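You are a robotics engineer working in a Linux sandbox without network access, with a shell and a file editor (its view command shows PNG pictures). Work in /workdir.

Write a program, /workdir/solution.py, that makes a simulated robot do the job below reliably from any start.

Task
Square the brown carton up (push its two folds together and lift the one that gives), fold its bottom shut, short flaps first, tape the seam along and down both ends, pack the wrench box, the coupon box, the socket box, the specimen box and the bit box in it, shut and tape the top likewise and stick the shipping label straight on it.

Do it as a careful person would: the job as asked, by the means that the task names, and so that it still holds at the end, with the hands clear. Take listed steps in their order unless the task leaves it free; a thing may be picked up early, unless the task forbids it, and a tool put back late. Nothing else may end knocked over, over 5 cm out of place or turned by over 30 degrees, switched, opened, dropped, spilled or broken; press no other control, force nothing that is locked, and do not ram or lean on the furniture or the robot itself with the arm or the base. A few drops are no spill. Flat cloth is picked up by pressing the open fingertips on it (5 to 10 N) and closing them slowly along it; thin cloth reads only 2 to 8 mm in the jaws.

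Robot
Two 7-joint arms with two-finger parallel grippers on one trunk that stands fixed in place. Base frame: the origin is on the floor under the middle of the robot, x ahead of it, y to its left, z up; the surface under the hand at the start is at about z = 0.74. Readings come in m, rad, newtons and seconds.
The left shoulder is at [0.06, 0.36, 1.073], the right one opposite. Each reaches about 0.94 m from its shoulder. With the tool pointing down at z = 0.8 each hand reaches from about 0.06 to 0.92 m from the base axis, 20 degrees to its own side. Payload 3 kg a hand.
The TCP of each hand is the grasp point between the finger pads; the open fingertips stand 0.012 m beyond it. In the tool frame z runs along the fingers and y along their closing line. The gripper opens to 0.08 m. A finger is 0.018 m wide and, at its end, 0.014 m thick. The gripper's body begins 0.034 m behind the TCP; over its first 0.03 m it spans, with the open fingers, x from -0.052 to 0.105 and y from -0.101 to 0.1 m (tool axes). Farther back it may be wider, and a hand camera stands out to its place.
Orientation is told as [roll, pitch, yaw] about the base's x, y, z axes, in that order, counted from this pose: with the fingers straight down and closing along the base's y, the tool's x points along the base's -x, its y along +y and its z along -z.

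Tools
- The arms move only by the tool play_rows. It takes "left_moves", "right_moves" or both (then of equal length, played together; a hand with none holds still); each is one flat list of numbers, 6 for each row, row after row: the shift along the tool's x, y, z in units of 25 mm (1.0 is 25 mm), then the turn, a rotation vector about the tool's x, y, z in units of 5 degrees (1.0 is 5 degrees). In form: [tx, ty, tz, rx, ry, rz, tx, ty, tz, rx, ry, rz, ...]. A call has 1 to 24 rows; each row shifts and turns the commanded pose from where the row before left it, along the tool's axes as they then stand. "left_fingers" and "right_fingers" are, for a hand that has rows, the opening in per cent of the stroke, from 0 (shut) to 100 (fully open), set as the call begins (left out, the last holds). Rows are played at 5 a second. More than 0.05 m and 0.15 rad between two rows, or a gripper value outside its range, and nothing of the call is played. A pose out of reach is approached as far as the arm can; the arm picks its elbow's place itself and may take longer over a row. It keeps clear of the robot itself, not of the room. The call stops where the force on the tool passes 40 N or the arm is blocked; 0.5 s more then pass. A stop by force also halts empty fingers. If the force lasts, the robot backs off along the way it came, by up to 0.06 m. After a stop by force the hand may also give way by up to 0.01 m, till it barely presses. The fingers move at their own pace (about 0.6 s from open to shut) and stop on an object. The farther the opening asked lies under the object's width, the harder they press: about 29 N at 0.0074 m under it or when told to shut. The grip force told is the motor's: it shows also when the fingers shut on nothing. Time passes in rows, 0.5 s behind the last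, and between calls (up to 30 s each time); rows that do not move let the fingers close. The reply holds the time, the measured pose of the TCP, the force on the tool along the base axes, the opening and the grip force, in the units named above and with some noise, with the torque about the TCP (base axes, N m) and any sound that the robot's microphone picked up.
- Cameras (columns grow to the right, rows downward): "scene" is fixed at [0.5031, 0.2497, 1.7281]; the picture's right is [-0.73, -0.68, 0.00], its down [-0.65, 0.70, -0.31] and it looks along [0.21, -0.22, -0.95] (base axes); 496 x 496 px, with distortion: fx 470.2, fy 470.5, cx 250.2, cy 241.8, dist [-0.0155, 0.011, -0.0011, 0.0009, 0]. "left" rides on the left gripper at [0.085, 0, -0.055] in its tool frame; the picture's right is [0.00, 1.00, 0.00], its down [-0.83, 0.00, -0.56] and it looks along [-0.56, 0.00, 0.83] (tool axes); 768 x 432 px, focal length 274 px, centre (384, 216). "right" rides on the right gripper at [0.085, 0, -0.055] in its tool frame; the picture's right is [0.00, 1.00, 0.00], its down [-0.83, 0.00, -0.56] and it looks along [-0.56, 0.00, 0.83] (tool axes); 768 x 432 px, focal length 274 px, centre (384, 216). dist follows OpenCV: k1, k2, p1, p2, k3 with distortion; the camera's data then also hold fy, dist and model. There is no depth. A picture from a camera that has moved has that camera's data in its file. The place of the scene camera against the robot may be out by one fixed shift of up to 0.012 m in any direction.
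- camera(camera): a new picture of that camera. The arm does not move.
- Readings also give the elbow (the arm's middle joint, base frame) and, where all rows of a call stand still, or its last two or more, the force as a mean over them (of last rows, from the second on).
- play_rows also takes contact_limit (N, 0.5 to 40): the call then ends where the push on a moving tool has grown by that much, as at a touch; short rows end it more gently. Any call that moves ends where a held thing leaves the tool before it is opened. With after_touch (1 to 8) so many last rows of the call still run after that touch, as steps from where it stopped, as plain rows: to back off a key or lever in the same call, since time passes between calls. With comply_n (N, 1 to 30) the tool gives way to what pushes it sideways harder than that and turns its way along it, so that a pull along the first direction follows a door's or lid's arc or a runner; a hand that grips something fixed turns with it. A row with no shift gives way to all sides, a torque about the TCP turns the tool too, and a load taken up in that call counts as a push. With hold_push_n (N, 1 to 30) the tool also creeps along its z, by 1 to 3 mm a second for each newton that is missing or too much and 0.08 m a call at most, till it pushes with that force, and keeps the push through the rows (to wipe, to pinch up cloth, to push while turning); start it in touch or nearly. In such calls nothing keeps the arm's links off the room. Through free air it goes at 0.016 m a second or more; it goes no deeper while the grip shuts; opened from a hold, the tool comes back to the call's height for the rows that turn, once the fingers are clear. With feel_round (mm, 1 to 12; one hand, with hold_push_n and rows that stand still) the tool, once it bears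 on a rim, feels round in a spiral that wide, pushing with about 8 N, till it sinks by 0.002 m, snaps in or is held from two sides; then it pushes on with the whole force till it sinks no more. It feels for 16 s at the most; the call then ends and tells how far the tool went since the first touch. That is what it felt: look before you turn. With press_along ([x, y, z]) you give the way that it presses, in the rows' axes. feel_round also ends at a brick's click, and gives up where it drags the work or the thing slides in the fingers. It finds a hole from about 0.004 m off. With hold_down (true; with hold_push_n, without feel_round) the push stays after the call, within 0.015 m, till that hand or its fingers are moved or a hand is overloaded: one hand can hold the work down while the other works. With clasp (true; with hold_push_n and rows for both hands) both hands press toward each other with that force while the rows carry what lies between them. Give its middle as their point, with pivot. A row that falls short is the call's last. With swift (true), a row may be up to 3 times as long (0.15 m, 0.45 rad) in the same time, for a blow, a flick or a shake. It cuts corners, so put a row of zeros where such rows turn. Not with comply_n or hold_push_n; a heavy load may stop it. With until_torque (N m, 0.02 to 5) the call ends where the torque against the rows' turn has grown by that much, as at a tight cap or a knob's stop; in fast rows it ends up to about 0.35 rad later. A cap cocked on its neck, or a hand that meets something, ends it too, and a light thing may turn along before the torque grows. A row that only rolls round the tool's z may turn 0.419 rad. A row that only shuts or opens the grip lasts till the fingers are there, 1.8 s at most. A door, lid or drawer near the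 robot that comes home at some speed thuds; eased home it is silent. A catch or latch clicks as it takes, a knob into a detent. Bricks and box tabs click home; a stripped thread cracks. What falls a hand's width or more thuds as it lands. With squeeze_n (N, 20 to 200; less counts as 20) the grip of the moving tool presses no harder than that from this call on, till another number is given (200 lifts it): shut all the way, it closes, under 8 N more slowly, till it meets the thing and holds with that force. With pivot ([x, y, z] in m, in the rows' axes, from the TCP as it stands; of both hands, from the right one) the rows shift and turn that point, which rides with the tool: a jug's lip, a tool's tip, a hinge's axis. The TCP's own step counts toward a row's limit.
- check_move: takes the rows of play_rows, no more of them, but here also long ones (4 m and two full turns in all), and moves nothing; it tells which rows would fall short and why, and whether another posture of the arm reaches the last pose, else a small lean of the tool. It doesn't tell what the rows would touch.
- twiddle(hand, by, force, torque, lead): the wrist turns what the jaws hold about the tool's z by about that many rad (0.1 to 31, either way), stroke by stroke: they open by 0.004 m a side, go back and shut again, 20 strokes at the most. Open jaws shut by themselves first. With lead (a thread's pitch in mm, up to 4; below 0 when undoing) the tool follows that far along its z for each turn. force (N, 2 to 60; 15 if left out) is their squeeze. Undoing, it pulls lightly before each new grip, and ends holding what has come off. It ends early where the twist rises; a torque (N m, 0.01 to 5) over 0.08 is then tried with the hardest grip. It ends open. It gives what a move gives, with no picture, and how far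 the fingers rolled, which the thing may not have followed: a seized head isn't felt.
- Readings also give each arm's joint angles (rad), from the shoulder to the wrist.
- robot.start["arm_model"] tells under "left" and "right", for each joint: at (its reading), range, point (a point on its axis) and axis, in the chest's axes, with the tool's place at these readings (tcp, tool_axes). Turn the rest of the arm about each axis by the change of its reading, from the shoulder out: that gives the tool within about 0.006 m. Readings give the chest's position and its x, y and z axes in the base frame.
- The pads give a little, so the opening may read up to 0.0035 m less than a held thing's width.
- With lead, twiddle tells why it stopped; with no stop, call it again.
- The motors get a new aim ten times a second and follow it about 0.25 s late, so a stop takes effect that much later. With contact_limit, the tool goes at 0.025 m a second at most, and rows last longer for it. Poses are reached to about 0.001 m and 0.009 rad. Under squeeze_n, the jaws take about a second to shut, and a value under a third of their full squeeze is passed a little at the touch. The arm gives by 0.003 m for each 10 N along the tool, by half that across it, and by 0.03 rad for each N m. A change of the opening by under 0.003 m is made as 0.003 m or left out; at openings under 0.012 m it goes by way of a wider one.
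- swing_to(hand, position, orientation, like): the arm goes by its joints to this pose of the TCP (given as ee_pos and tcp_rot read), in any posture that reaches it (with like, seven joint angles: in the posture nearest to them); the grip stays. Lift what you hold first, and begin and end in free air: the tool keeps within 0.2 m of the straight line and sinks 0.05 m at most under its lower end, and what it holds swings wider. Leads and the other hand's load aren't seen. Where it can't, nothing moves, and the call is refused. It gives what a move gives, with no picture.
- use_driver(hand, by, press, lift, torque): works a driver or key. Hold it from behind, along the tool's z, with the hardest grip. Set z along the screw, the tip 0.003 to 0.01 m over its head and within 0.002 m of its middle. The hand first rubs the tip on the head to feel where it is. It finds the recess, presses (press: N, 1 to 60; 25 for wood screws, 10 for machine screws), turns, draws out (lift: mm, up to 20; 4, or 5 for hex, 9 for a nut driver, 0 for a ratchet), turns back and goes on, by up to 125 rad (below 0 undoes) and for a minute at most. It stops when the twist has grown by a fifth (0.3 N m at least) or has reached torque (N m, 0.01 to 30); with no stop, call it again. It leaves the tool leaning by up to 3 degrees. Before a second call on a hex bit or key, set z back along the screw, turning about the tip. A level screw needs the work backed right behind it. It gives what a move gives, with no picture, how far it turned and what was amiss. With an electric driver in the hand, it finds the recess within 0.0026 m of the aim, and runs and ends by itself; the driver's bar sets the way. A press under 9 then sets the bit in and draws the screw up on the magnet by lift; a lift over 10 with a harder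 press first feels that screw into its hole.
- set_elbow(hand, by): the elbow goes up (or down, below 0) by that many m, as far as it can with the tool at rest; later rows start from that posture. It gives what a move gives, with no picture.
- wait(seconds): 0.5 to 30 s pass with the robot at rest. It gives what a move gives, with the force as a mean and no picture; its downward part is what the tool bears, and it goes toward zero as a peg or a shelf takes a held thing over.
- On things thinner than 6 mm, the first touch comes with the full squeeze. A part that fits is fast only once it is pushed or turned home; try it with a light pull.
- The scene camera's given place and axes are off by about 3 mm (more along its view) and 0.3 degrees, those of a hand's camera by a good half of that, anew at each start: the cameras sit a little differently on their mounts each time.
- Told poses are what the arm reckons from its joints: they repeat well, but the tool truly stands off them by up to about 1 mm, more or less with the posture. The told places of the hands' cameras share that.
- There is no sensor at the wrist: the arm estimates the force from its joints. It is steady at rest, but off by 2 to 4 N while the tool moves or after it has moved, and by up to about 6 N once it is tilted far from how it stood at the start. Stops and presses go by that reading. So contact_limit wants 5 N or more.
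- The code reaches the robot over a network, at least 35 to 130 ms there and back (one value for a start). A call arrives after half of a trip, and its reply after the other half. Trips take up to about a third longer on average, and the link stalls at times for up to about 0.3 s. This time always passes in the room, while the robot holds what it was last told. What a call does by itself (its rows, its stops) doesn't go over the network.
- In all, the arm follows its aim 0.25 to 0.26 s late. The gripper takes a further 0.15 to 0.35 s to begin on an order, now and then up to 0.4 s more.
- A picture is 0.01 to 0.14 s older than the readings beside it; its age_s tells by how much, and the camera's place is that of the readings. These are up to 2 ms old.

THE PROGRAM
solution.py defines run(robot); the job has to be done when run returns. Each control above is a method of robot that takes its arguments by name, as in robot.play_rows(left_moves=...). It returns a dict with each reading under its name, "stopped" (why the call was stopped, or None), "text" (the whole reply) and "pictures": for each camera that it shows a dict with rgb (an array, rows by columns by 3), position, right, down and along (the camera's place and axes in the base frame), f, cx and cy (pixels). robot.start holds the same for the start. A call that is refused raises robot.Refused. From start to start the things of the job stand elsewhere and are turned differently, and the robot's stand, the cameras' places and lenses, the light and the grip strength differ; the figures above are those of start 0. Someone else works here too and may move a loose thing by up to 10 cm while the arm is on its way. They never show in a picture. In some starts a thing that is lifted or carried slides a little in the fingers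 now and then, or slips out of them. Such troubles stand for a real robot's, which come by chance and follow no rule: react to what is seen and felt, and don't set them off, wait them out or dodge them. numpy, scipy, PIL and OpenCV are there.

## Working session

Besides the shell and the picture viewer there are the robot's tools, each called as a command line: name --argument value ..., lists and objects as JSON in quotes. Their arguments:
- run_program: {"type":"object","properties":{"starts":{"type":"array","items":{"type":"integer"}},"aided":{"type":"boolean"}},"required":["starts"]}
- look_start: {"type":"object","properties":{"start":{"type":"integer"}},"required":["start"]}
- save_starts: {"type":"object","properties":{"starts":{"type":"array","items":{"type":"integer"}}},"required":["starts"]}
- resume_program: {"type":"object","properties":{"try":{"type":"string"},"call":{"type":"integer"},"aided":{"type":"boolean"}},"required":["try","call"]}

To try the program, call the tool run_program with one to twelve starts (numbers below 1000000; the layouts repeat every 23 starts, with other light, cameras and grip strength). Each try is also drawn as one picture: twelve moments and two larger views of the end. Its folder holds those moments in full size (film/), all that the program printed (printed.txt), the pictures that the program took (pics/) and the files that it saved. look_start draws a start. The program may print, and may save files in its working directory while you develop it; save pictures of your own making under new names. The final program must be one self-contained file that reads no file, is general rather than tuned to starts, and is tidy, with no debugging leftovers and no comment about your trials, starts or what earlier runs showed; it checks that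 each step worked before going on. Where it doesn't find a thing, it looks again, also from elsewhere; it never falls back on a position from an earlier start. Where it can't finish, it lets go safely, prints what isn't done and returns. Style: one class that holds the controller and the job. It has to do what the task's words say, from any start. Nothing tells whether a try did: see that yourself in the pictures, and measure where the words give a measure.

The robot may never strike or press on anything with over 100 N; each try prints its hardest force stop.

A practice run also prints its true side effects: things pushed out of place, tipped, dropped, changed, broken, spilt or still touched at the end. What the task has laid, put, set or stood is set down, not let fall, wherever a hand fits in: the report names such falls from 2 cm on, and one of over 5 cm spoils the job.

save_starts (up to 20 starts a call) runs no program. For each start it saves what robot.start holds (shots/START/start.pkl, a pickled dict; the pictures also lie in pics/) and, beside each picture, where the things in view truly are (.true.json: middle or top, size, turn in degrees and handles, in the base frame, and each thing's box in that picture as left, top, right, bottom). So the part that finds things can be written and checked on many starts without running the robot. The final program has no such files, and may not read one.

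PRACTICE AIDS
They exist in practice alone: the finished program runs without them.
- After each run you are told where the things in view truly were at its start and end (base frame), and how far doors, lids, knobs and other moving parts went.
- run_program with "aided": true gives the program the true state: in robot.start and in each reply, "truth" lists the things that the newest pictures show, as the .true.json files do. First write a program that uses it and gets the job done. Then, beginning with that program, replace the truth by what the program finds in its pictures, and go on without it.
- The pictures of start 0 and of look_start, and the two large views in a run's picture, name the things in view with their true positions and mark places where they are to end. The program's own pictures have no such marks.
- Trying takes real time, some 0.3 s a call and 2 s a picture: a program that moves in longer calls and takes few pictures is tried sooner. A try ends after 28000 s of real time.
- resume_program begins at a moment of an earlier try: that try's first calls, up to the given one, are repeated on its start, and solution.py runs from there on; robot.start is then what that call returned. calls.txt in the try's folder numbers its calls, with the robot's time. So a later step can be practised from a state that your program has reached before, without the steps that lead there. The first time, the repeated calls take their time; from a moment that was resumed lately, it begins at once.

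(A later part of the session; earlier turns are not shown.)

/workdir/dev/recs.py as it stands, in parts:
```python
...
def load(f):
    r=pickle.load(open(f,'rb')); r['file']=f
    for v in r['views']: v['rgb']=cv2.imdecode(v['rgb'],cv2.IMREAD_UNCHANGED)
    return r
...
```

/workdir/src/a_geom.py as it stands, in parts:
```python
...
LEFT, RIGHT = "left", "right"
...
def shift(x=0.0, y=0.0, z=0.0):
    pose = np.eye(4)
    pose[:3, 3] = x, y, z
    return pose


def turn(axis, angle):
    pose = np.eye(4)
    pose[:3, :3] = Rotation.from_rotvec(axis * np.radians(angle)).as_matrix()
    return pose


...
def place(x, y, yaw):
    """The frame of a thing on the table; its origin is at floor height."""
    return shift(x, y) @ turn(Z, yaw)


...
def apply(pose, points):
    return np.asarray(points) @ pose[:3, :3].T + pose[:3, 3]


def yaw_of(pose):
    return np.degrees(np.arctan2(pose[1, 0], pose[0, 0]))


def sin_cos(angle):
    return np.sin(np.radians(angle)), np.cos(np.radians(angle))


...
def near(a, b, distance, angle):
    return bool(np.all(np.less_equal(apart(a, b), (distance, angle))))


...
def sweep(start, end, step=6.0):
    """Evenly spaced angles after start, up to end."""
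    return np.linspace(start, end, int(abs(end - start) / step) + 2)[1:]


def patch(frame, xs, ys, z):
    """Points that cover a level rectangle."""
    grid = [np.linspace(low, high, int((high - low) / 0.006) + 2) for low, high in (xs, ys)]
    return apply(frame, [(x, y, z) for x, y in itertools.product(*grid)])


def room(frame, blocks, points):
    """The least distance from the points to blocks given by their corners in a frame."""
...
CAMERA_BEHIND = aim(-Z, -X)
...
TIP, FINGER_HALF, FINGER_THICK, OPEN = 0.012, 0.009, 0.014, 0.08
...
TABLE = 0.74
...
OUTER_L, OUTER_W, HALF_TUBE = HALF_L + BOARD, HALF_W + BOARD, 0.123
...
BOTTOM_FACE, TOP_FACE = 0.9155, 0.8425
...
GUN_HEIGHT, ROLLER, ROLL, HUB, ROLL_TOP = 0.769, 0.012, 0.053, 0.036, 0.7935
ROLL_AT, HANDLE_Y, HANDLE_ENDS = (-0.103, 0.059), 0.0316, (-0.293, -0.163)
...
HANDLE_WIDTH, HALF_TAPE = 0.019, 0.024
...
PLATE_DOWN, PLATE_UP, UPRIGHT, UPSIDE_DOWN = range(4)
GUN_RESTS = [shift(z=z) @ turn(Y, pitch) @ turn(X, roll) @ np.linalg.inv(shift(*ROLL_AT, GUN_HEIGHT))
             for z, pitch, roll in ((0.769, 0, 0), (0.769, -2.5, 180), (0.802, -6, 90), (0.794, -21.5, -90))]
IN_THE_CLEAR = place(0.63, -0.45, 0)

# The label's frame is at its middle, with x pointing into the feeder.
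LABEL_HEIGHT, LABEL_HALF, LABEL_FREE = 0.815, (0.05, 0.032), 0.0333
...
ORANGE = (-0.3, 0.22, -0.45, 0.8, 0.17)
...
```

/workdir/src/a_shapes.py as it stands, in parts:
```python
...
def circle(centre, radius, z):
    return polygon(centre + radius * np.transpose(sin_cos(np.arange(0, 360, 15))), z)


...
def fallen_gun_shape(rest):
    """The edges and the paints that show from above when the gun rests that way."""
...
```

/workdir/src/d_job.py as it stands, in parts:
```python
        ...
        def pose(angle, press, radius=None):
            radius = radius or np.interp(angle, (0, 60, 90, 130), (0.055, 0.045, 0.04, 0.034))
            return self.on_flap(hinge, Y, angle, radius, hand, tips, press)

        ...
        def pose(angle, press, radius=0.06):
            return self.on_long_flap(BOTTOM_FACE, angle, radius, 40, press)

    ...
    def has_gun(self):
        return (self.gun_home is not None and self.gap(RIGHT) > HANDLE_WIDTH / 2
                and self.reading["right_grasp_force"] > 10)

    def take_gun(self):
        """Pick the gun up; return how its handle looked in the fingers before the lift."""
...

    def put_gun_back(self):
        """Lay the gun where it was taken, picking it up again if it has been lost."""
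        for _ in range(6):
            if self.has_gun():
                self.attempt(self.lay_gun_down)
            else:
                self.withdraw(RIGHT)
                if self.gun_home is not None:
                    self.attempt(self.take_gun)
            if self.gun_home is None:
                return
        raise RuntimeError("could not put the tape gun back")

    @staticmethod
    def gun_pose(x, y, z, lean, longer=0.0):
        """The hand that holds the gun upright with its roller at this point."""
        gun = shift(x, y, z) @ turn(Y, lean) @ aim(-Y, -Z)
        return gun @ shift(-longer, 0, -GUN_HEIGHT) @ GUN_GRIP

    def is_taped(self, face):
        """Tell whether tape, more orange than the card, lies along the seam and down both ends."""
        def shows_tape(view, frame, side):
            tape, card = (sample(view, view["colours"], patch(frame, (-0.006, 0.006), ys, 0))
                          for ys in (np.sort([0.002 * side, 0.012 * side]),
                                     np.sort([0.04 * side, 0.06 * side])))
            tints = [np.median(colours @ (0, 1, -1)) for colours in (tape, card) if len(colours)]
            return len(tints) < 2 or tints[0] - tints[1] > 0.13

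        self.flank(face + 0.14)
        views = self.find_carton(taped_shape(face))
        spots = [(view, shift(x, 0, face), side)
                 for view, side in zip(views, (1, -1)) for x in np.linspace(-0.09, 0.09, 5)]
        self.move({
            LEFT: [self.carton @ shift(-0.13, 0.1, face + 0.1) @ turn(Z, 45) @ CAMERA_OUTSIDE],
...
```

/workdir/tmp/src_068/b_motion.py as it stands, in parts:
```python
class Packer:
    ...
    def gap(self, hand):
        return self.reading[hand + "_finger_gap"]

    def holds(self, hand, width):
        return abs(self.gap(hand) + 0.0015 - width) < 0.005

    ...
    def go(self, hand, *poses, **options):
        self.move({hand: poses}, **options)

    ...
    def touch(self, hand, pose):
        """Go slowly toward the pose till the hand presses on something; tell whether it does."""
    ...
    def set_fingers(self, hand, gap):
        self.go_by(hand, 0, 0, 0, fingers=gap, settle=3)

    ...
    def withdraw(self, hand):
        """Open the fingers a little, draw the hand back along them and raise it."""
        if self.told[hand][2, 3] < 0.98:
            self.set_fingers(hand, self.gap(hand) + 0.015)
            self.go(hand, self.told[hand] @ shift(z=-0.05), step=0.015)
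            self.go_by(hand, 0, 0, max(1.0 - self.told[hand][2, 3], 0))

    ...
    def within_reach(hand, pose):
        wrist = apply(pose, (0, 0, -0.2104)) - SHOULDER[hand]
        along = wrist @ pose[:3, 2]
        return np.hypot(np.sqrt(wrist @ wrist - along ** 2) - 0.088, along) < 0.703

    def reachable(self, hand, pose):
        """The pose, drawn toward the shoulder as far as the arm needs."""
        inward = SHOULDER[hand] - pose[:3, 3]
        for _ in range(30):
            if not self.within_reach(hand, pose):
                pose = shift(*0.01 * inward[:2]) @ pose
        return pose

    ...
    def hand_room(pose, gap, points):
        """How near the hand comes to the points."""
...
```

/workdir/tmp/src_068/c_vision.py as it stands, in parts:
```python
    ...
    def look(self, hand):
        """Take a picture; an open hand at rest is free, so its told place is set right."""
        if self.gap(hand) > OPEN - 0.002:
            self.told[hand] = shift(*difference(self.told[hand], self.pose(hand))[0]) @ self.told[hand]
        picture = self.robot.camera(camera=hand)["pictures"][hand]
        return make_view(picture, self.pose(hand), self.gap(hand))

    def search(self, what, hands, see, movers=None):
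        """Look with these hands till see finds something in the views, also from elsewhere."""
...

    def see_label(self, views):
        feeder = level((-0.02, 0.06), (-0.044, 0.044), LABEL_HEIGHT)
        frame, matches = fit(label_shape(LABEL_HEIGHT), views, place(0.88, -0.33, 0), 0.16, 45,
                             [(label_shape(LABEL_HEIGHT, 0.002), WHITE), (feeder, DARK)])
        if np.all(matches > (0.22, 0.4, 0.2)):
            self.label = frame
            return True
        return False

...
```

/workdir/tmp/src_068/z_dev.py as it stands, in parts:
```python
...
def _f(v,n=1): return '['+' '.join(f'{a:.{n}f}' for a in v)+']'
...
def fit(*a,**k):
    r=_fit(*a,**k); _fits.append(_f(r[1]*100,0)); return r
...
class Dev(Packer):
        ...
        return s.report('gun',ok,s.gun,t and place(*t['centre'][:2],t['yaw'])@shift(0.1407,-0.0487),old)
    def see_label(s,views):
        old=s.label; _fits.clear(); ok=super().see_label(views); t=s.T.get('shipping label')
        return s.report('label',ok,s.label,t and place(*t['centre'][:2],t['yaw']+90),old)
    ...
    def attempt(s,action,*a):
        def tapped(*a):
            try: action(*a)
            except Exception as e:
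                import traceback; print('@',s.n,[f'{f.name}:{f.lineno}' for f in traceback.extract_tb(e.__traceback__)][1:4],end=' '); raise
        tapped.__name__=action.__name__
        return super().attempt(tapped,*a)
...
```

```bash
cd /workdir; sed -n 328,740p src/d_job.py
```

```text
        self.flank(face + 0.14)
        views = self.find_carton(taped_shape(face))
        spots = [(view, shift(x, 0, face), side)
                 for view, side in zip(views, (1, -1)) for x in np.linspace(-0.09, 0.09, 5)]
        self.move({
            LEFT: [self.carton @ shift(-0.13, 0.1, face + 0.1) @ turn(Z, 45) @ CAMERA_OUTSIDE],
            RIGHT: [self.carton @ shift(0.12, -0.11, face + 0.07) @ turn(Z, -135) @ CAMERA_OUTSIDE],
        }, settle=2)
        for hand, yaw in ((LEFT, 180), (RIGHT, 0)):
            end = turn(Z, yaw) @ shift(OUTER_L, 0, face - 0.025) @ turn(Y, 90)
            spots.append((self.look(hand), end, -1))
        self.flank(face + 0.14)
        return all(shows_tape(view, self.carton @ spot, side) for view, spot, side in spots)

    def roll(self, face, points, step=0.006):
        """Lead the roller through points (x, z, lean) of the seam; return how far the arm gives."""
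        self.go(RIGHT, *(self.carton @ self.gun_pose(x, 0, face + z, lean, self.gun_longer)
                         for x, z, lean in points), step=step, swing=3, settle=2)
        return difference(self.told[RIGHT], self.pose(RIGHT))[0]

    def feel(self, face, point, inward):
        """Press the roller in at a point till the arm gives; return the depth and the give."""
        def press(depth):
            return self.roll(face, [point + depth * inward[[0, 2, 1]]], 0.004) @ inward

        free = press(-0.005)
        for depth in (0.002, 0.005, 0.008, 0.011):
            give = free - press(depth)
            if give > 0.0017:
                break
        return depth, give

    def start_strip(self, face):
        """Roll tape up the far end and onto the seam.

        The gun twists in the fingers if the roller catches on an edge, so it goes round the
        edges with clearance, and how far the roller stands out is felt on the top. On a wall
        the grip yields as well, so the hand closes in all the way to keep the roller pressed.
        """
        self.fetch_gun(face)
        self.gun_longer = 0.0
        self.roll(face, [(GUN_END + 0.014, -0.062, -3)], 0.025)
        self.roll(face, [(GUN_END - 0.007, -0.062, 0)])
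        self.roll(face, [(GUN_END - 0.015, 0, 0), (GUN_END - 0.015, ROLLER + 0.002, 0)], 0.004)
        depth, give = self.feel(face, (OUTER_L - 0.008, ROLLER, 0), -Z)
        if give < 0.001:
            raise RuntimeError("the gun's roller does not meet the carton")
        self.gun_longer = give - depth
        self.roll(face, [(OUTER_L - 0.012, ON_TOP, 0), (OUTER_L - 0.06, ON_TOP, 0)])
        if self.gap(RIGHT) > HANDLE_WIDTH + 0.005:
            raise RuntimeError("the gun has twisted in the fingers")

    def finish_strip(self, face):
        """With the left hand beside the seam, roll on and down the near end, and tear off."""
        hold = self.carton @ self.on_long_flap(face, 90, 0.025, 45, 0.006)
        self.go_by(LEFT, 0, 0, 0.03)
        self.go(LEFT, self.carton @ shift(-0.06, 0.14, face + 0.08) @ turn(Z, 45) @ CAMERA_OUTSIDE)
        self.go(LEFT, shift(0, 0.03, 0.03) @ hold, shift(z=0.01) @ hold, fingers=OPEN)
        self.go(LEFT, hold, step=0.005, settle=1)
        self.roll(face, [(0, ON_TOP, -5), (-0.055, ON_TOP, -20), (-HALF_L, ON_TOP, -35)])
        self.roll(face, [(0.003 - GUN_END, ROLLER - 0.004, -45), (-0.003 - GUN_END, 0.002, -55),
                         (-0.005 - GUN_END, -0.008, -65)], 0.004)
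        depth, _ = self.feel(face, (-GUN_END, -0.012, -65), X)
        self.roll(face, [(depth + 0.001 - GUN_END, -0.03, -65), (depth + 0.002 - GUN_END, -0.065, -65)])
        self.roll(face, [(-GUN_END - 0.012 * k, 0.002 * k - 0.065, 5 * k - 65) for k in range(1, 10)], 0.012)

    def press_again(self, hold):
        """Renew the left hand's press on the flaps, which a stop lets off."""
        self.go_by(LEFT, 0, 0, 0.012, settle=3)
        self.told[LEFT] = self.pose(LEFT)
        self.go(LEFT, hold, step=0.005, settle=2)

    def tape_seam(self, face):
        """Tape the seam that the left hand holds shut; lay another strip if one falls short."""
        for _ in range(5):
            self.go(RIGHT, self.carton @ shift(0.04, -0.2, face + 0.1) @ mirror(CAMERA_OUTSIDE),
                    fingers=OPEN, settle=2)
            self.search("the carton held shut", HANDS, lambda views: self.see_carton(
                views, carton_shape(face, 90, 90), span=0.02), movers=[RIGHT])
            hold = self.told[LEFT]
            if not self.attempt(self.start_strip, face):
                self.put_gun_back()
                self.press_again(hold)
                continue
            self.attempt(self.finish_strip, face)
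            self.go_by(LEFT, 0, 0, 0.02)
            self.go_by(LEFT, 0, 0.1, 0.08)
            self.put_gun_back()
            if self.is_taped(face):
                return
            self.hold_shut(face)
        raise RuntimeError("the tape does not cover the seam and both ends")

    # Packing

    def splay_long_flaps(self):
        def pose(angle, radius, tilt, press):
            return self.on_long_flap(TOP_FACE, angle, radius, tilt, press, inside=True)

        self.go_both(self.carton, [pose(0, 0.11, 15, -0.01)], fingers=0.05, settle=1)
        self.go_both(self.carton, [pose(0, 0.07, 15, -0.01), pose(0, 0.055, 15, -0.004)], step=0.015)
        self.go_both(self.carton, [pose(-angle, 0.055 + angle / 14000, 15 + angle / 9, 0.002)
                                   for angle in sweep(0, 140, 7.5)])
        self.wait(10)
        self.go_both(self.carton, [pose(-angle, 0.045, 25, -0.002) for angle in sweep(140, 70, 10)])
        self.spread(0.03, 0.1)

    def obstacles(self, *without):
        """Points on what stands round the boxes."""
        return np.vstack([
            self.clutter(*without),
            patch(self.carton, (-HALF_L, HALF_L), (HALF_W, HALF_W + FLAP), TOP_FACE),
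            *(patch(self.carton, (x, x), (-HALF_W, HALF_W), z)
              for x in (-OUTER_L, OUTER_L) for z in np.arange(0.76, 0.92, 0.01))])

    def plan_grasp(self, name, *ignored):
        """The grasp of a box that leaves the hand the most room, here and in the carton."""
        frame, (length, width, height) = self.boxes[name]
        things = self.obstacles(name, *ignored)
        things = things[np.hypot(*(things[:, :2] - frame[:2, 3]).T) < 0.2]
        grasps = []
        for quarter, lean, slack, offset in itertools.product(
                range(4), range(-30, 31, 5), (0.018, 0.01), (0, -0.015, 0.015)):
            across, along = (length, width) if quarter % 2 else (width, length)
            pose = (frame @ turn(Z, 90 * quarter) @ shift(offset, 0, TABLE + height - 0.012)
                    @ turn(Y, lean) @ aim(-Z, X) @ shift(z=-TIP))
            camera_side = (yaw_of(frame) + 90 * quarter + 90) % 360 - 90
            if (across < 0.064 and 0 <= camera_side <= 235
                    and 0.012 < abs(BOXES[name][2][0]) - offset < 0.051
                    and apply(pose, (0.11, 0, -0.046))[2] > TABLE + 0.012
                    and self.within_reach(LEFT, shift(z=0.05) @ pose)
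                    and self.within_reach(LEFT, pose)):
                free = self.hand_room(pose, across + slack, things)
                merit = min(free, 0.008) + 0.3 * slack - 0.0001 * abs(lean) - 0.2 * abs(offset)
                dip = (along / 2 + abs(offset)) * sin_cos(abs(lean))[0]
                grasps.append({"merit": merit, "free": free, "pose": pose, "width": across,
                               "opening": across + slack, "offset": offset, "dip": dip})
        if not grasps:
            raise RuntimeError(f"the {name} box is out of reach")
        return max(grasps, key=lambda grasp: grasp["merit"])

    def find_box(self, name):
        """Place the named box and the others that are in view."""
        def see(views):
            for other in self.boxes:
                top = self.box_top(other)
                if other != name and len(sample(views[0], views[0]["free"], top)) > 0.9 * len(top):
                    self.see_box(views, other)
            return self.see_box(views, name)

        self.search(f"the {name} box", [LEFT], see)

    def hover(self, name):
        pose = self.plan_grasp(name)["pose"]
        self.go(LEFT, *(self.reachable(LEFT, shift(z=z) @ pose) for z in (0.13, 0.1)),
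                fingers=OPEN, settle=2)
        self.find_box(name)

    def grip_box(self, name, grasp):
        self.go(LEFT, self.reachable(LEFT, shift(z=0.07) @ grasp["pose"]),
                shift(z=0.035) @ grasp["pose"], fingers=grasp["opening"], settle=2)
        self.go(LEFT, grasp["pose"], step=0.01, settle=1, contact_limit=10)
        self.set_fingers(LEFT, 0)
        if not self.holds(LEFT, grasp["width"]):
            raise RuntimeError(f"the fingers missed the {name} box")
        self.go_by(LEFT, 0, 0, 0.05, step=0.015)

    def set_box_down(self, grasp, pose):
        self.go(LEFT, shift(z=0.05) @ pose, shift(z=0.012) @ pose)
        self.go(LEFT, pose, step=0.004, settle=1)
        self.set_fingers(LEFT, grasp["opening"])
        self.go(LEFT, shift(z=0.05) @ pose, self.reachable(LEFT, shift(z=0.12) @ pose))

    def make_room(self, name):
        """Move the neighbour that is most in the way of a box to a free spot."""
        def gain(other):
            if other == name:
                return self.plan_grasp(name)["free"] + 0.002
            return min(self.plan_grasp(name, other)["free"], self.plan_grasp(other)["free"])

        neighbour = max(self.boxes, key=gain)
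        if neighbour == name:
            return
        self.hover(neighbour)
        grasp, things = self.plan_grasp(neighbour), self.obstacles(neighbour)
        frame, size = self.boxes[neighbour]
        block = [(np.negative(size) / 2, (size[0] / 2, size[1] / 2, 1))]
        steps = [shift(x - frame[0, 3], y - frame[1, 3])
                 for x in np.arange(0.63, 0.82, 0.02) for y in np.arange(0.22, 0.37, 0.02)]
        step = max(steps, key=lambda step: min(room(step @ frame, block, things),
                                               self.hand_room(step @ grasp["pose"], OPEN, things)))
        self.grip_box(neighbour, grasp)
        self.set_box_down(grasp, step @ grasp["pose"])
        self.boxes[neighbour] = step @ frame, size
        self.hover(name)

    def lower_into_carton(self, name, grasp):
        """Bring the box as far down as the hand fits in."""
        x, side, floor = BOXES[name][2]
        under = self.boxes[name][1][2] + grasp["dip"]
        y = side * (HALF_W - grasp["width"] / 2 - 0.028)
        spot = self.carton @ shift(x, y) @ aim(-Z, -np.sign(x) * X) @ shift(grasp["offset"])
        carry, release = max(0.9, 0.868 + under), max(0.807, floor + under + 0.003)
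        self.go(LEFT, self.reachable(LEFT, shift(z=0.08) @ self.told[LEFT]), shift(z=carry) @ BESIDE,
                shift(0, 0.21, carry) @ spot, shift(z=carry) @ spot, settle=1)
        self.go(LEFT, shift(z=release + 0.02) @ spot, step=0.025)
        self.go(LEFT, shift(z=release) @ spot, step=0.005, settle=1)
        if not self.holds(LEFT, grasp["width"]):
            raise RuntimeError(f"the {name} box is not in the fingers")

    def leave_carton(self):
        """Take the left hand up out of the carton and over to the boxes."""
        self.go_by(LEFT, 0, 0, max(0.92 - self.told[LEFT][2, 3], 0))
        self.go_by(LEFT, 0, max(0.16 - self.told[LEFT][1, 3], 0), 0)
        self.go(LEFT, shift(z=0.92) @ BESIDE)

    def pack_box(self, name):
        self.hover(name)
        if self.plan_grasp(name)["free"] < 0.003:
            self.make_room(name)
        grasp = self.plan_grasp(name)
        self.grip_box(name, grasp)
        if self.attempt(self.lower_into_carton, name, grasp):
            self.set_fingers(LEFT, grasp["width"] + 0.008)
            del self.boxes[name]
        elif self.holds(LEFT, grasp["width"]):
            self.leave_carton()
            self.set_box_down(grasp, grasp["pose"])

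    def lies_in_carton(self, name):
        """Look down into the carton for the colour of a box."""
        self.go(LEFT, shift(z=1.0) @ BESIDE, self.carton @ shift(0, -0.02, 1.0) @ self.leaning(-15),
                fingers=OPEN, settle=2)
        view = self.look(LEFT)
        inside = patch(self.carton, (-0.1, 0.1), (-0.07, 0.07), 0.78)
        self.go(LEFT, shift(z=1.0) @ BESIDE)
        return np.count_nonzero(sample(view, likeness(view, BOXES[name][1]), inside) > 90) > 10

    def pack(self):
        self.work_carton(self.splay_long_flaps, 1.03,
                         carton_shape(TOP_FACE, 0, 0),
                         *(carton_shape(TOP_FACE, 0, long) for long in (-86, (-86, 0), (0, -86))))
        self.go_by(RIGHT, -0.05, -0.16, 0)
        self.go_by(LEFT, 0, 0.12, -0.04)
        for name in BOXES:
            for _ in range(5):
                if not self.attempt(self.pack_box, name):
                    self.withdraw(LEFT)
                self.leave_carton()
                if name not in self.boxes:
                    break
                self.go(LEFT, OVERLOOK, fingers=OPEN, settle=2)
                if not self.attempt(self.find_box, name) and self.lies_in_carton(name):
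                    del self.boxes[name]
                    break
            else:
                raise RuntimeError(f"could not pack the {name} box")
        self.go_by(LEFT, 0, 0, 0.1)

    # The top

    def shut_top(self):
        """Fold the short flaps, then the long ones, and leave the left hand holding both down."""
        def short(end, angle, radius, press=0.0):
            tips = [(0, end * (OPEN / 2 + offset), TIP) for offset in (0, FINGER_THICK)]
            hinge = np.array([end * HALF_L, 0.035, TOP_FACE - 2 * BOARD])
            return self.carton @ self.on_flap(hinge, end * X, angle, radius, CAMERA_OUTSIDE, tips, press)

        def right_long(angle, radius, tilt, press=0.0):
            return self.carton @ shift(0.07) @ mirror(self.on_long_flap(TOP_FACE, angle, radius, tilt, press))

        def left_long(angle, radius, tilt, press=0.0):
            hand = turn(X, -tilt) @ turn(Y, -18) @ CAMERA_BEHIND
            tips = [(x, 0.03, TIP) for x in (-FINGER_HALF, FINGER_HALF)]
            hinge = np.array([-0.07, HALF_W, TOP_FACE - BOARD])
            return self.carton @ self.on_flap(hinge, Y, angle, radius, hand, tips, press)

        self.flank(1.03)
        self.find_carton(carton_shape(TOP_FACE, 0, -86))
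        steady = self.carton @ mirror(shift(0, 0.083, TOP_FACE - 0.0085) @ self.leaning(25)
                                      @ shift(-FINGER_HALF, 0, -TIP))
        self.go(RIGHT, shift(z=0.06) @ steady, shift(z=0.015) @ steady, fingers=0.016)
        self.go(RIGHT, steady, step=0.004, settle=1)
        self.go(LEFT, short(-1, 0, 0.11, -0.01), short(-1, 0, 0.05, -0.01), fingers=OPEN)
        self.go(LEFT, *(short(-1, angle, np.interp(angle, (0, 90, 122), (0.05, 0.038, 0.046)))
                        for angle in sweep(0, 123)))
        self.wait(10)
        self.go(LEFT, *(short(-1, angle, 0.04) for angle in sweep(120, 60, 10)),
                short(-1, 0, 0.11), short(1, 0, 0.11, -0.01), short(1, 0, 0.06, -0.01))
        self.go(LEFT, *(short(1, angle, 0.06 - 0.002 * angle / 90, 0.002 * angle / 90)
                        for angle in sweep(0, 90, 5)), step=0.01, settle=1)

        self.go_by(RIGHT, 0, -0.03, 0.04)
        self.go_by(RIGHT, 0, -0.09, 0)
        self.go(RIGHT, right_long(-75, 0.11, 38), fingers=0.025)
        self.go(RIGHT, right_long(-94, 0.095, 38), right_long(-97, 0.066, 38), step=0.015)
        self.go(RIGHT, *(right_long(angle, np.interp(angle, (-90, 0, 90), (0.063, 0.055, 0.048)),
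                                    np.interp(angle, (-80, -55, 30), (38, 48, 40)),
                                    0.004 * max(angle, 0) / 90)
                         for angle in sweep(-97, 90, 7.5)), settle=1)

        self.go_by(LEFT, 0, 0, 0.04, step=0.015)
        self.go_by(LEFT, 0, 0.16, 0.04)
        self.go(LEFT, left_long(-90, 0.115, 45, -0.05), fingers=0.06)
        self.go(LEFT, left_long(-103, 0.11, 45), left_long(-103, 0.06, 45), step=0.015)
        self.go(LEFT, *(left_long(angle, np.interp(angle, (-100, 0, 90), (0.06, 0.052, 0.045)),
                                  np.interp(angle, (-60, 70), (45, 0)), 0.004 * max(angle, 0) / 90)
                        for angle in sweep(-103, 90, 7.5)), left_long(90, 0.045, 0, 0.007), settle=1)
        self.go_by(RIGHT, 0, -0.01, 0.03)
        self.go_by(RIGHT, 0, -0.12, 0.08)

    # The label

    def take_label(self):
        """Pinch the label's free end and peel it off the feeder.

        The lower finger swings the end up about the feeder's edge. The hand draws back as it
        closes, so that the finger follows that arc and does not shove the label in.
        """
        def pinch(depth):
            hinge = self.label @ shift(LABEL_FREE - LABEL_HALF[0], 0, LABEL_HEIGHT)
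            return hinge @ LABEL_PINCH @ shift(z=depth)

        self.go(RIGHT, self.reachable(RIGHT, shift(-0.05, 0.03, 0.1) @ pinch(-0.015)), fingers=OPEN, settle=2)
        self.search("the label", [RIGHT], self.see_label)
        self.go(RIGHT, pinch(-0.05), fingers=0.068)
        self.go(RIGHT, pinch(-0.004), step=0.01, settle=1, contact_limit=10)
        for angle in (54, 45, 36, 27, 19, 11, 0):
            sin, cos = sin_cos(angle)
            self.go(RIGHT, pinch(LABEL_DEPTH + 0.003 * sin - LABEL_FREE * cos), step=0.002, settle=1,
                    fingers=2 * LABEL_FREE * sin)
        self.wait(1)
        self.go_by(RIGHT, 0.008, 0, 0.06, step=0.01)
        self.go_by(RIGHT, -0.04, 0, 0.08, settle=2)
        if self.see_label([self.look(RIGHT)]):
            raise RuntimeError("the label is still on the feeder")

    def lay_label(self, spot):
        """Touch the label's far end down, press the rest after it and lever the finger off its glue."""
        def laying(angle):
            sin, cos = sin_cos(angle)
            reach = 2 * LABEL_HALF[0] - LABEL_DEPTH - np.interp(angle, (9, 50), (0.005, 0))
            return spot @ shift(LABEL_HALF[0] - reach * cos, 0, reach * sin) @ LABEL_PINCH

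        first = laying(LABEL_PITCH + 5)
        self.go(RIGHT, shift(z=0.05) @ first, fingers=0, settle=3)
        self.go(RIGHT, shift(z=0.004) @ first, step=0.012)
        self.go(RIGHT, *map(laying, sweep(LABEL_PITCH + 5, 20, 10)), step=0.005, settle=1)
        self.touch(RIGHT, laying(3))
        self.go_by(RIGHT, 0, 0, -0.003, step=0.002, settle=10)
        self.go_by(RIGHT, 0.004, 0, 0.004, fingers=0.014, settle=4)
        self.go(RIGHT, spot @ shift(-0.07, 0, 0.025) @ LABEL_PINCH, step=0.003)
        self.go_by(RIGHT, 0, 0, 0.05, settle=2)

    def see_laid_label(self, views):
        frame, matches = fit(label_shape(TOP_FACE - 0.002), views, self.carton, 0.06, 30,
                             [(label_shape(TOP_FACE - 0.002, 0.002), WHITE)])
        if np.all(matches > (0.2, 0.3)):
            self.label = frame
            return True
        return False

    def stick_label(self):
        self.go_by(LEFT, 0, 0.15, 0)
        for _ in range(3):
            if self.attempt(self.take_label):
                break
            self.withdraw(RIGHT)
        else:
            raise RuntimeError("could not take the label")
        for _ in range(5):
            self.attempt(self.lay_label, self.carton @ shift(0, 0.037, TOP_FACE - 0.0015))
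            if self.attempt(self.search, "the label on the carton", [RIGHT], self.see_laid_label):
                break
        else:
            raise RuntimeError("the label does not stay on the carton")
        for x in (0.035, 0, -0.035):
            dab = self.label @ shift(x, 0, TOP_FACE + TIP) @ turn(Y, -10) @ CAMERA_BEHIND
            self.go(RIGHT, shift(z=0.02) @ dab, fingers=0.02)
            self.go(RIGHT, shift(z=-0.004) @ dab, step=0.005, settle=3)
            self.go(RIGHT, shift(z=0.02) @ dab)
        self.go_by(RIGHT, 0, -0.1, 0.12)
        self.flank(1.0)
        self.find_carton(taped_shape(TOP_FACE))
        self.search("the label on the carton", HANDS, self.see_laid_label)
        if not near(self.label, self.carton, 0.06, 5):
            raise RuntimeError("the label is askew")

    # The job

    def do_job(self):
        steps = [("find the things", self.survey),
                 ("square the carton up", self.square_up),
                 ("shut the bottom", self.shut_bottom),
                 ("tape the bottom", self.tape_seam, BOTTOM_FACE),
                 ("turn the carton upright", self.turn_upright),
                 ("pack the boxes", self.pack),
                 ("shut the top", self.shut_top),
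                 ("tape the top", self.tape_seam, TOP_FACE),
                 ("stick the label on", self.stick_label)]
        for done, (_, *step) in enumerate(steps):
            if not self.attempt(*step):
                self.attempt(self.withdraw, LEFT)
                self.attempt(self.put_gun_back)
                print("Not done:", ", ".join(what for what, *_ in steps[done:]))
                return
        print("The carton is packed, taped and labelled.")


def run(robot):
    Packer(robot).do_job()
```

```bash
cd /workdir; cat tmp/g4.py; cat tmp/x2.py; cat dev/log.sh; cat tmp/s1.py; ls runs | tail -30; ls runs/069_start50
```

```text
import sys,glob,time; sys.path.insert(0,'/workdir/dev')
from recs import *
from solution import *
ims=[]
ring=circle((0,0),0.045,0.78)
for pat in ('runs/069*/look*','runs/071*/look*','runs/073*/look*','runs/075*/look_00[13]*','runs/075*/look_00[15]*','runs/076*/look_00[13]*','runs/076*/look_00[15]*','runs/068_start47/look_317*','runs/068_start47/look_31[37]*','runs/068_start35/look_003*','runs/068_start46/look_081*'):
    V=[views(load(f))[0] for f in sorted(glob.glob(pat))]; t=time.time()
    g,m0=fit(ring,V[:1],place(0.75,-0.38,0),0.3,0,[(ring,ORANGE)]*3)
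    res=[]
    for rest in range(4):
        e,p=fallen_gun_shape(rest); f,m=max((fit(e,V,g@turn(Z,y),0.04,30,p) for y in range(0,360,60)),key=lambda r:r[1]@(3,1,1)); res.append((f,m))
    sc=[m@(3,1,1) for f,m in res]; b=int(np.argmax(sc))
    print(pat[5:8],g[:2,3].round(2),m0[1].round(2),'best',b,res[b][0][:2,3].round(3),round(yaw_of(res[b][0])),*[(m*100).astype(int) for f,m in res],round(time.time()-t))
    im=draw(V[-1],[(fallen_gun_shape(b)[0],res[b][0],(0,255,255))],2,True); k=300/max(im.shape); ims.append(cv2.resize(im,None,fx=k,fy=k,interpolation=cv2.INTER_AREA))
sheet(ims,4)
ORANGE=(-0.3, 0.22, -0.45, 0.8, 0.17)
def run(robot):
    s=Dev(robot); s.carton=place(0.674,-0.066,-2)
    v=s.look(RIGHT)
    ring=circle((0,0),0.045,0.775)
    f,m=fit(ring,[v],place(0.75,-0.35,0),0.3,0,[(ring,ORANGE)]*3); print(f[:2,3],m)
    for dx,dy,z,yaw in ((-0.06,-0.1,1.0,0),(0.0,-0.14,1.02,60),(-0.1,-0.2,0.92,30)):
        s.go(RIGHT,s.reachable(RIGHT,shift(f[0,3]+dx,min(f[1,3]+dy,-0.33),z)@turn(Z,yaw)@turn(Y,-10)@CAMERA_BEHIND),fingers=OPEN,settle=3); s.look(RIGHT)
#!/bin/bash
# log.sh RUN|last [from [to]] : compact log
d=$(ls -d /workdir/runs/${1/last/}* | tail -1)
awk -v a=${2:-0} -v b=${3:-9999} '$1>=a && $1<=b' $d/log.txt | sed -E 's/ q\[[^]]*\]//g; s/(back|front|left|right)\.[bt]:-?0 ?//g' | cut -c1-200
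import sys,glob; sys.path.insert(0,'/workdir/dev')
from recs import *
ims=[]
for a in sys.argv[3:]:
    d,n=a.split(':')
    for k in n.split(','):
        f=glob.glob(f'runs/{d}*/look_{int(k):03d}_*')[0]; v=load(f)['views'][0]
        ims.append(tag(cv2.resize(v['rgb'][::-1,::-1],None,fx=float(sys.argv[2]),fy=float(sys.argv[2]),interpolation=cv2.INTER_AREA),a.split(':')[0]+' '+k))
sheet(ims,int(sys.argv[1]))
058_start47
059_start47
060_start47
061_start47
062_start47
063_start47
064_start47
065_start52
066_start49
067_start46
068_start28
068_start30
068_start32
068_start35
068_start46
068_start47
068_start49
068_start50
068_start53
068_start54
068_start69
068_start71
069_start50
070_start46
071_start54
072_start71
073_start35
074_start28
075_start50
076_start35
calls.txt
film
film.png
log.txt
look_005_run.pkl
pics
printed.txt
scene.png
solution.py
```

```bash
cd /workdir; python3 - <<'E'
import pickle
s=pickle.load(open('shots/0/start.pkl','rb'))
for j in s['arm_model']['right']['joints'] if 'joints' in s['arm_model']['right'] else [s['arm_model']['right']]: print(j)
E
cat runs/069_start50/printed.txt | tail -5; tail -8 runs/069_start50/calls.txt | cut -c1-200; python3 - <<'E'
import cv2,numpy as np
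ims=[cv2.imread(f'/workdir/runs/{r}/scene.png') for r in ('069_start50','070_start46','071_start54','073_start35','074_start28','068_start50')]
print([i.shape for i in ims])
ims=[cv2.resize(i,(496,496)) for i in ims]
cv2.imwrite('/workdir/tmp/m.png',np.vstack([np.hstack(ims[:3]),np.hstack(ims[3:])]))
E
```

```text
{'at': [0.22131, 0.17401, 0.07208, 2.03348, -0.01606, 0.93358, 0.30351], 'range': [[-2.86234, 2.86234], [-1.72788, 1.72788], [-2.86234, 2.86234], [0.10472, 3.03687], [-2.86234, 2.86234], [-0.57596, 3.12414], [-3.64774, 2.07694]], 'point': [[0.06, -0.36, 0.0], [0.06, -0.36, 0.0], [0.1134, -0.348, 0.3112], [0.1912, -0.3244, 0.297], [0.5332, -0.2193, 0.1351], [0.5332, -0.2193, 0.1351], [0.6174, -0.1931, 0.0282]], 'axis': [[0.0, 0.0, 1.0], [-0.2195, 0.9756, 0.0], [0.169, 0.038, 0.9849], [-0.2882, 0.9575, 0.0125], [0.768, 0.2389, -0.5942], [-0.2974, 0.9548, -0.0004], [0.0009, -0.0001, -1.0]], 'slides': [False, False, False, False, False, False, False], 'tcp': [0.6175, -0.1931, -0.0718], 'tool_axes': [[-1.0, 0.0015, -0.0009], [0.0015, 1.0, -0.0001], [0.0009, -0.0001, -1.0]]}
fraction 0.700999999999835
[]
86 202.1 s play_rows
87 205.8 s play_rows
88 207.8 s play_rows
89 210.3 s wait
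90 211.3 s play_rows
91 214.8 s play_rows
92 214.9 s camera
93 215.7 s camera[ WARN:0@0.046] global loadsave.cpp:275 findDecoder imread_('/workdir/runs/068_start50/scene.png'): can't open/read file: check file path/integrity
Traceback (most recent call last):
  File "<stdin>", line 3, in <module>
AttributeError: 'NoneType' object has no attribute 'shape'
```

View /workdir/tmp/m.png

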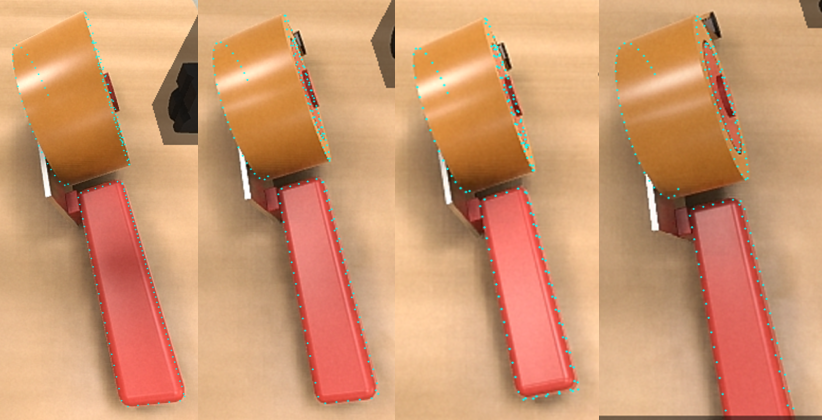

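```bash
cd /workdir; python3 - <<'E'
import cv2,numpy as np
ims=[cv2.imread(f'/workdir/runs/{r}/scene.png') for r in ('069_start50','070_start46','071_start54','073_start35','074_start28')]
ims=[cv2.resize(i,(400,400)) for i in ims]; ims.append(ims[0]*0)
cv2.imwrite('/workdir/tmp/m.png',np.vstack([np.hstack(ims[:3]),np.hstack(ims[3:])]))
E
python3 -c "
import pickle;s=pickle.load(open('/workdir/shots/0/start.pkl','rb'))
import json,glob
for f in glob.glob('/workdir/shots/0/pics/*scene*.true.json'):
    d=json.load(open(f)); 
    for t in (d if isinstance(d,list) else d.get('things',d)): print({k:v for k,v in t.items() if k in('name','centre','size','yaw')})
"
```

```text
{'name': 'brown carton', 'centre': [0.681, -0.005, 0.742], 'size': [0.21, 0.096, 0.004], 'yaw': -91.0}
{'name': 'wrench box', 'centre': [0.759, 0.342, 0.751], 'size': [0.15, 0.036, 0.022], 'yaw': -6.0}
{'name': 'brown carton inside', 'size': [0.198, 0.138], 'yaw': -91.0}
{'name': 'coupon box', 'centre': [0.698, 0.168, 0.752], 'size': [0.09, 0.04, 0.024], 'yaw': -103.0}
{'name': 'socket box', 'centre': [0.621, 0.214, 0.756], 'size': [0.08, 0.052, 0.032], 'yaw': -81.0}
{'name': 'specimen box', 'centre': [0.769, 0.22, 0.755], 'size': [0.072, 0.04, 0.03], 'yaw': -82.0}
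{'name': 'bit box', 'centre': [0.856, 0.149, 0.754], 'size': [0.06, 0.045, 0.028], 'yaw': -96.0}
{'name': 'shipping label', 'centre': [0.939, -0.351, 0.815], 'size': [0.064, 0.1, 0.0], 'yaw': -96.0}
{'name': 'brown carton back bottom flap', 'centre': [0.593, -0.154, 0.751]}
{'name': 'brown carton back wall', 'centre': [0.679, -0.155, 0.751]}
{'name': 'brown carton back top flap', 'centre': [0.766, -0.156, 0.751]}
{'name': 'brown carton front bottom flap', 'centre': [0.595, -0.004, 0.742]}
{'name': 'brown carton left bottom flap', 'centre': [0.599, 0.026, 0.748]}
{'name': 'brown carton left wall', 'centre': [0.682, 0.025, 0.748]}
{'name': 'red tape gun', 'centre': [0.739, -0.422, 0.769], 'size': [0.307, 0.125, 0.058], 'yaw': 26.0}
{'name': 'brown carton front top flap', 'centre': [0.768, -0.006, 0.742]}
```

View /workdir/tmp/m.png

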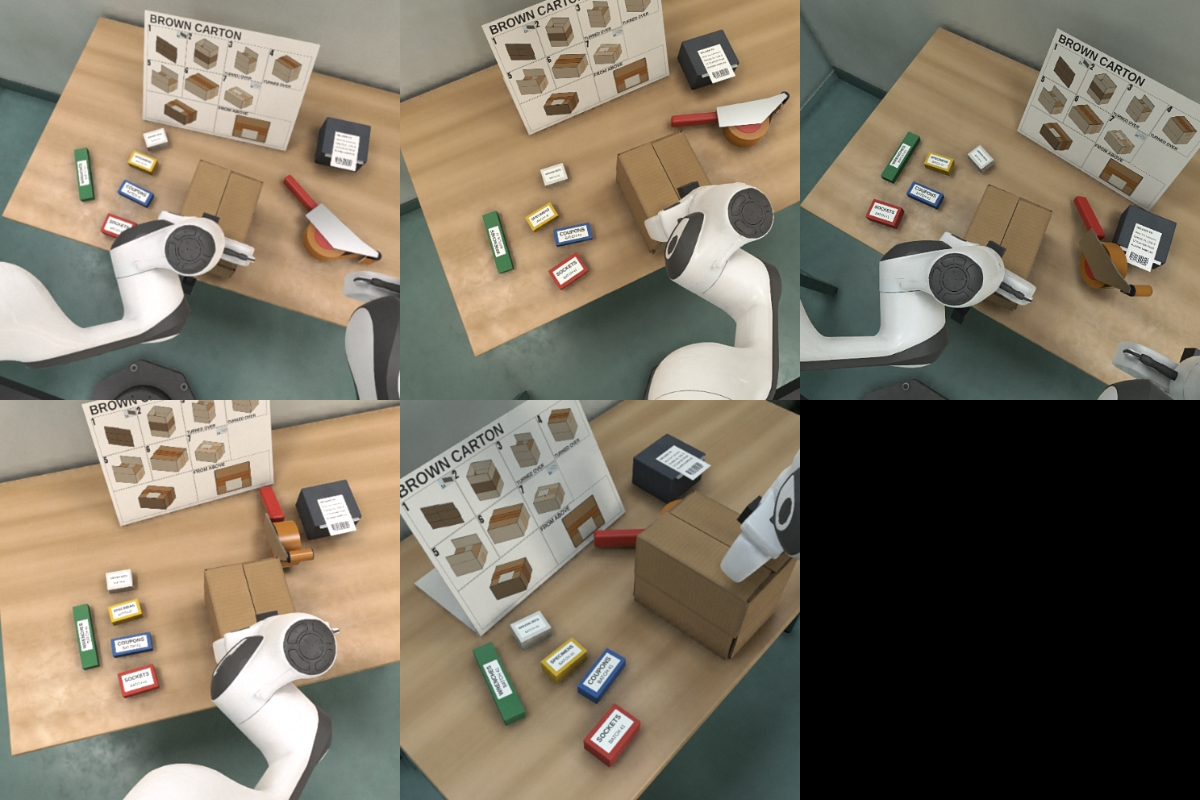

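```bash
cd /workdir; python3 - <<'E'
import re
def sub(f,a,b):
    s=open(f).read(); assert s.count(a)==1,(f,a,s.count(a)); open(f,'w').write(s.replace(a,b))
sub('src/a_geom.py','(0.802, -6, 90)','(0.8, -8.7, 68)')
sub('src/a_geom.py','IN_THE_CLEAR = place(0.63, -0.45, 0)\n','IN_THE_CLEAR, LOOKOUT = place(0.65, -0.46, 0), shift(0.56, -0.4, 1.08) @ CAMERA_BEHIND\n')
sub('src/c_vision.py','''    def see_label(self, views):
''','''    @staticmethod
    def see_roll(views):
        """The place of the gun's roll, wherever it has fallen, and the views that show it."""
        ring = circle((0, 0), 0.045, 0.78)
        frame, matches = fit(ring, views, place(0.75, -0.35, 0), 0.33, 0, [(ring, ORANGE)] * 3)
        return matches[1] > 0.2 and (frame, views)

    def see_fallen_gun(self, views, roll):
        """Place the gun whose roll is about there; return the frame under the roll and its rest."""
        fits = []
        for rest in range(len(GUN_RESTS)):
            edges, paints = fallen_gun_shape(rest)
            fits += [(*fit(edges, views, roll @ turn(Z, yaw), 0.04, 30, paints), rest)
                     for yaw in range(0, 360, 60)]
        frame, _, rest = max(fits, key=lambda found: found[1] @ (3, 1, 1))
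        self.gun = frame @ GUN_RESTS[rest]
        return frame, rest

    def see_label(self, views):
''')
sub('src/d_job.py','''    def put_gun_back(self):
        """Lay the gun where it was taken, picking it up again if it has been lost."""
        for _ in range(6):
            if self.has_gun():
                self.attempt(self.lay_gun_down)
            else:
                self.withdraw(RIGHT)
                if self.gun_home is not None:
                    self.attempt(self.take_gun)
            if self.gun_home is None:
                return
        raise RuntimeError("could not put the tape gun back")
''','''    def poking(self, points):
        """Poses of the right hand with its tips at the points, turned and leant to have room."""
        things = np.vstack([patch(self.label, (-0.05, 0.092), (-0.06, 0.06), LABEL_HEIGHT),
                            *(patch(self.carton, (-OUTER_L, OUTER_L), (-OUTER_W, OUTER_W), z)
                              for z in np.arange(0.8, BOTTOM_FACE + 0.01, 0.03))])
        options = []
        for lean, yaw in itertools.product(range(0, 50, 10), range(-90, 181, 30)):
            hand = turn(Y, -lean) @ turn(Z, yaw) @ CAMERA_BEHIND @ shift(z=-TIP)
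            poses = [shift(*point) @ hand for point in points]
            if all(self.within_reach(RIGHT, pose) for pose in poses):
                free = min(0.03, *(self.hand_room(pose, 0, things) for pose in poses))
                options.append((free - 0.0002 * lean - 0.00002 * abs(yaw), poses))
        if not options:
            raise RuntimeError("the tape gun is out of reach")
        return max(options, key=lambda option: option[0])[1]

    def turn_toward(self, pose, **options):
        """Bring the right hand high above the pose, turning it the way that its wrist can."""
        start, end = ((yaw_of(hand) - 50) % 360 - 130 for hand in (self.told[RIGHT], pose))
        self.go(RIGHT, *(shift(0.6, -0.42, 1.12) @ turn(Z, yaw) @ CAMERA_BEHIND
                         for yaw in np.linspace(start, end, 3)), **options)
        self.go(RIGHT, self.reachable(RIGHT, shift(z=1.02 - pose[2, 3]) @ pose))

    def tip_gun(self, rest):
        """Push over a gun that stands on edge, toward its plate."""
        spot = (ROLL_AT[0], 0.092) if rest == UPRIGHT else (0, 0)
        top = apply(self.gun, (*spot, GUN_HEIGHT))
        way = -self.gun[:3, 2] * (1, 1, 0)
        start, end = self.poking([top - 0.055 * way, top + 0.04 * way])
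        self.turn_toward(start, fingers=0)
        self.go(RIGHT, shift(z=0.05) @ start)
        self.go(RIGHT, start, contact_limit=10)
        self.go(RIGHT, end, step=0.008, settle=5)

    def drag_gun(self, frame):
        """Press on the roll and draw the gun round the carton into the clear."""
        corners = [self.carton @ shift(x, y) for x, y in ((0.13, -0.145), (0, -0.22))]
        spots = [frame, *(spot for spot in corners if spot[1, 3] < frame[1, 3]), IN_THE_CLEAR]
        poses = self.poking([apply(spot, (0, 0, ROLL_TOP)) for spot in spots])
        self.turn_toward(poses[0], fingers=0.02)
        self.go(RIGHT, shift(z=0.025) @ poses[0])
        if not self.touch(RIGHT, shift(z=-0.01) @ poses[0]):
            raise RuntimeError("the fingers missed the tape gun")
        sunk = shift(z=self.told[RIGHT][2, 3] - poses[0][2, 3] - 0.002)
        self.go(RIGHT, *(sunk @ pose for pose in poses), step=0.012, settle=2)

    def swing_gun(self):
        """Hang the gun by its handle's end, turn it and lay it on its plate in the clear."""
        length = 0.016 - HANDLE_ENDS[0] - 2 * 0.016 + ROLLER + 0.004
        hold = apply(self.gun, (HANDLE_ENDS[0] + 0.016, HANDLE_Y, GUN_HEIGHT))
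        yaw = (yaw_of(self.gun @ turn(Z, 90)) + 35) % 360 - 125
        half_turn = 180 * (yaw > 185)
        grip = shift(*hold) @ turn(Z, yaw - half_turn) @ CAMERA_BEHIND
        self.turn_toward(grip, fingers=0.06)
        self.go(RIGHT, shift(z=0.05) @ grip)
        self.go(RIGHT, grip, step=0.02, settle=1, contact_limit=10)
        self.set_fingers(RIGHT, 0)
        if not self.holds(RIGHT, HANDLE_WIDTH):
            raise RuntimeError("the fingers missed the gun's handle")
        self.set_fingers(RIGHT, self.gap(RIGHT) - 0.002)
        self.go(RIGHT, self.reachable(RIGHT, shift(z=0.34) @ grip), step=0.015, settle=5)

        def laying(angle):
            sin, cos = sin_cos(angle)
            spot = IN_THE_CLEAR @ GUN_RESTS[PLATE_DOWN] @ shift(ROLLER - length * sin, HANDLE_Y)
            return (spot @ shift(z=TABLE + length * cos + 0.03 * sin) @ turn(Y, -20) @ turn(Z, half_turn)
                    @ CAMERA_BEHIND)

        self.turn_toward(shift(z=0.05) @ laying(10), step=0.02)
        self.go(RIGHT, *map(laying, sweep(5, 90, 4)), step=0.012, settle=2)
        self.set_fingers(RIGHT, 0.06)

    def recover_gun(self):
        """Look for a fallen gun and take the next step toward holding it again."""
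        self.turn_toward(LOOKOUT, fingers=OPEN)
        self.go(RIGHT, LOOKOUT, settle=2)
        roll, views = self.search("the tape gun", [RIGHT], self.see_roll)
        above = shift(roll[0, 3], min(roll[1, 3] - 0.1, -0.3), 1.02) @ turn(Z, 50) @ CAMERA_BEHIND
        self.go(RIGHT, self.reachable(RIGHT, above), settle=2)
        frame, rest = self.see_fallen_gun(views + [self.look(RIGHT)], roll)
        handy = (self.gun_home, IN_THE_CLEAR @ GUN_RESTS[PLATE_DOWN])
        if any(near(self.gun, spot, 0.08, 40) for spot in handy):
            self.take_gun()
        elif rest in (UPRIGHT, UPSIDE_DOWN):
            self.tip_gun(rest)
        elif near(frame, IN_THE_CLEAR, 0.06, 180):
            self.swing_gun()
        else:
            self.drag_gun(frame)

    def put_gun_back(self):
        """Lay the gun where it was taken, getting it back first if it has fallen."""
        for _ in range(9):
            if self.has_gun():
                self.attempt(self.lay_gun_down)
            else:
                self.withdraw(RIGHT)
                if self.gun_home is not None:
                    self.attempt(self.recover_gun)
            if self.gun_home is None:
                return
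        raise RuntimeError("could not put the tape gun back")
''')
sub('src/z_dev.py','''    def see_label(s,views):
''','''    def see_fallen_gun(s,views,roll):
        f,r=super().see_fallen_gun(views,roll); _fits.clear(); t=s.T.get('red tape gun')
        print(s.n,'fallen',r,_f(f[:2,3],3),f'{yaw_of(f):.0f}',t and (t['centre'],t.get('yaw'))); return f,r
    def see_label(s,views):
''')
E
cat > tmp/x2.py <<'E'
def run(robot):
    s=Dev(robot); s.carton=place(0.674,-0.066,-2); s.label=place(*LABEL_AT); s.gun_home=place(0.83,-0.46,10)
    s.withdraw(RIGHT)
    for i in range(STEPS):
        if s.has_gun(): s.attempt(s.lay_gun_down); break
        s.withdraw(RIGHT); s.attempt(s.recover_gun)
    s.attempt(s.withdraw,RIGHT)
E
for r in 068_start50 068_start46 068_start54 068_start35 068_start28 068_start47; do grep -m1 ' label ok' runs/$r/log.txt | cut -c1-100;  grep -m1 ' gun ok' runs/$r/log.txt | cut -c1-100; done
```

```text
3 survey:648 label ok [35 85 46] [0.956 -0.340] 3.4 err [-2.5 -3.5] -0.6d 
3 survey:648 gun ok [28 73] [0.924 -0.585] -7.9 
3 survey:648 label ok [34 63 43] [0.940 -0.351] -6.8 err [1.0 -0.5] -0.8d 
3 survey:648 gun ok [33 76] [0.887 -0.407] 25.3 err [-0.1 -2.5] -0.7d 
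3 survey:648 label ok [35 69 42] [0.843 -0.342] 4.8 err [0.0 -4.0] -0.2d 
3 survey:648 gun ok [32 75] [0.890 -0.560] 2.4 err [-1.5 -5.3] -0.6d 
3 survey:648 label ok [36 72 38] [0.894 -0.346] -0.5 err [1.0 -1.5] -0.5d 
3 survey:648 gun ok [32 75] [0.889 -0.502] 9.4 err [-2.0 -2.4] -0.6d 
3 survey:648 label ok [35 85 44] [0.904 -0.291] -0.5 err [-3.5 -1.5] -0.5d 
3 survey:648 gun ok [29 74] [0.904 -0.520] 16.8 err [-3.2 -2.7] -1.2d 
3 survey:648 label ok [35 70 43] [0.895 -0.283] -7.2 err [-2.5 -2.5] 0.8d 
3 survey:648 gun ok [28 72] [0.918 -0.531] 1.5 err [-3.8 -2.9] -0.5d 
```

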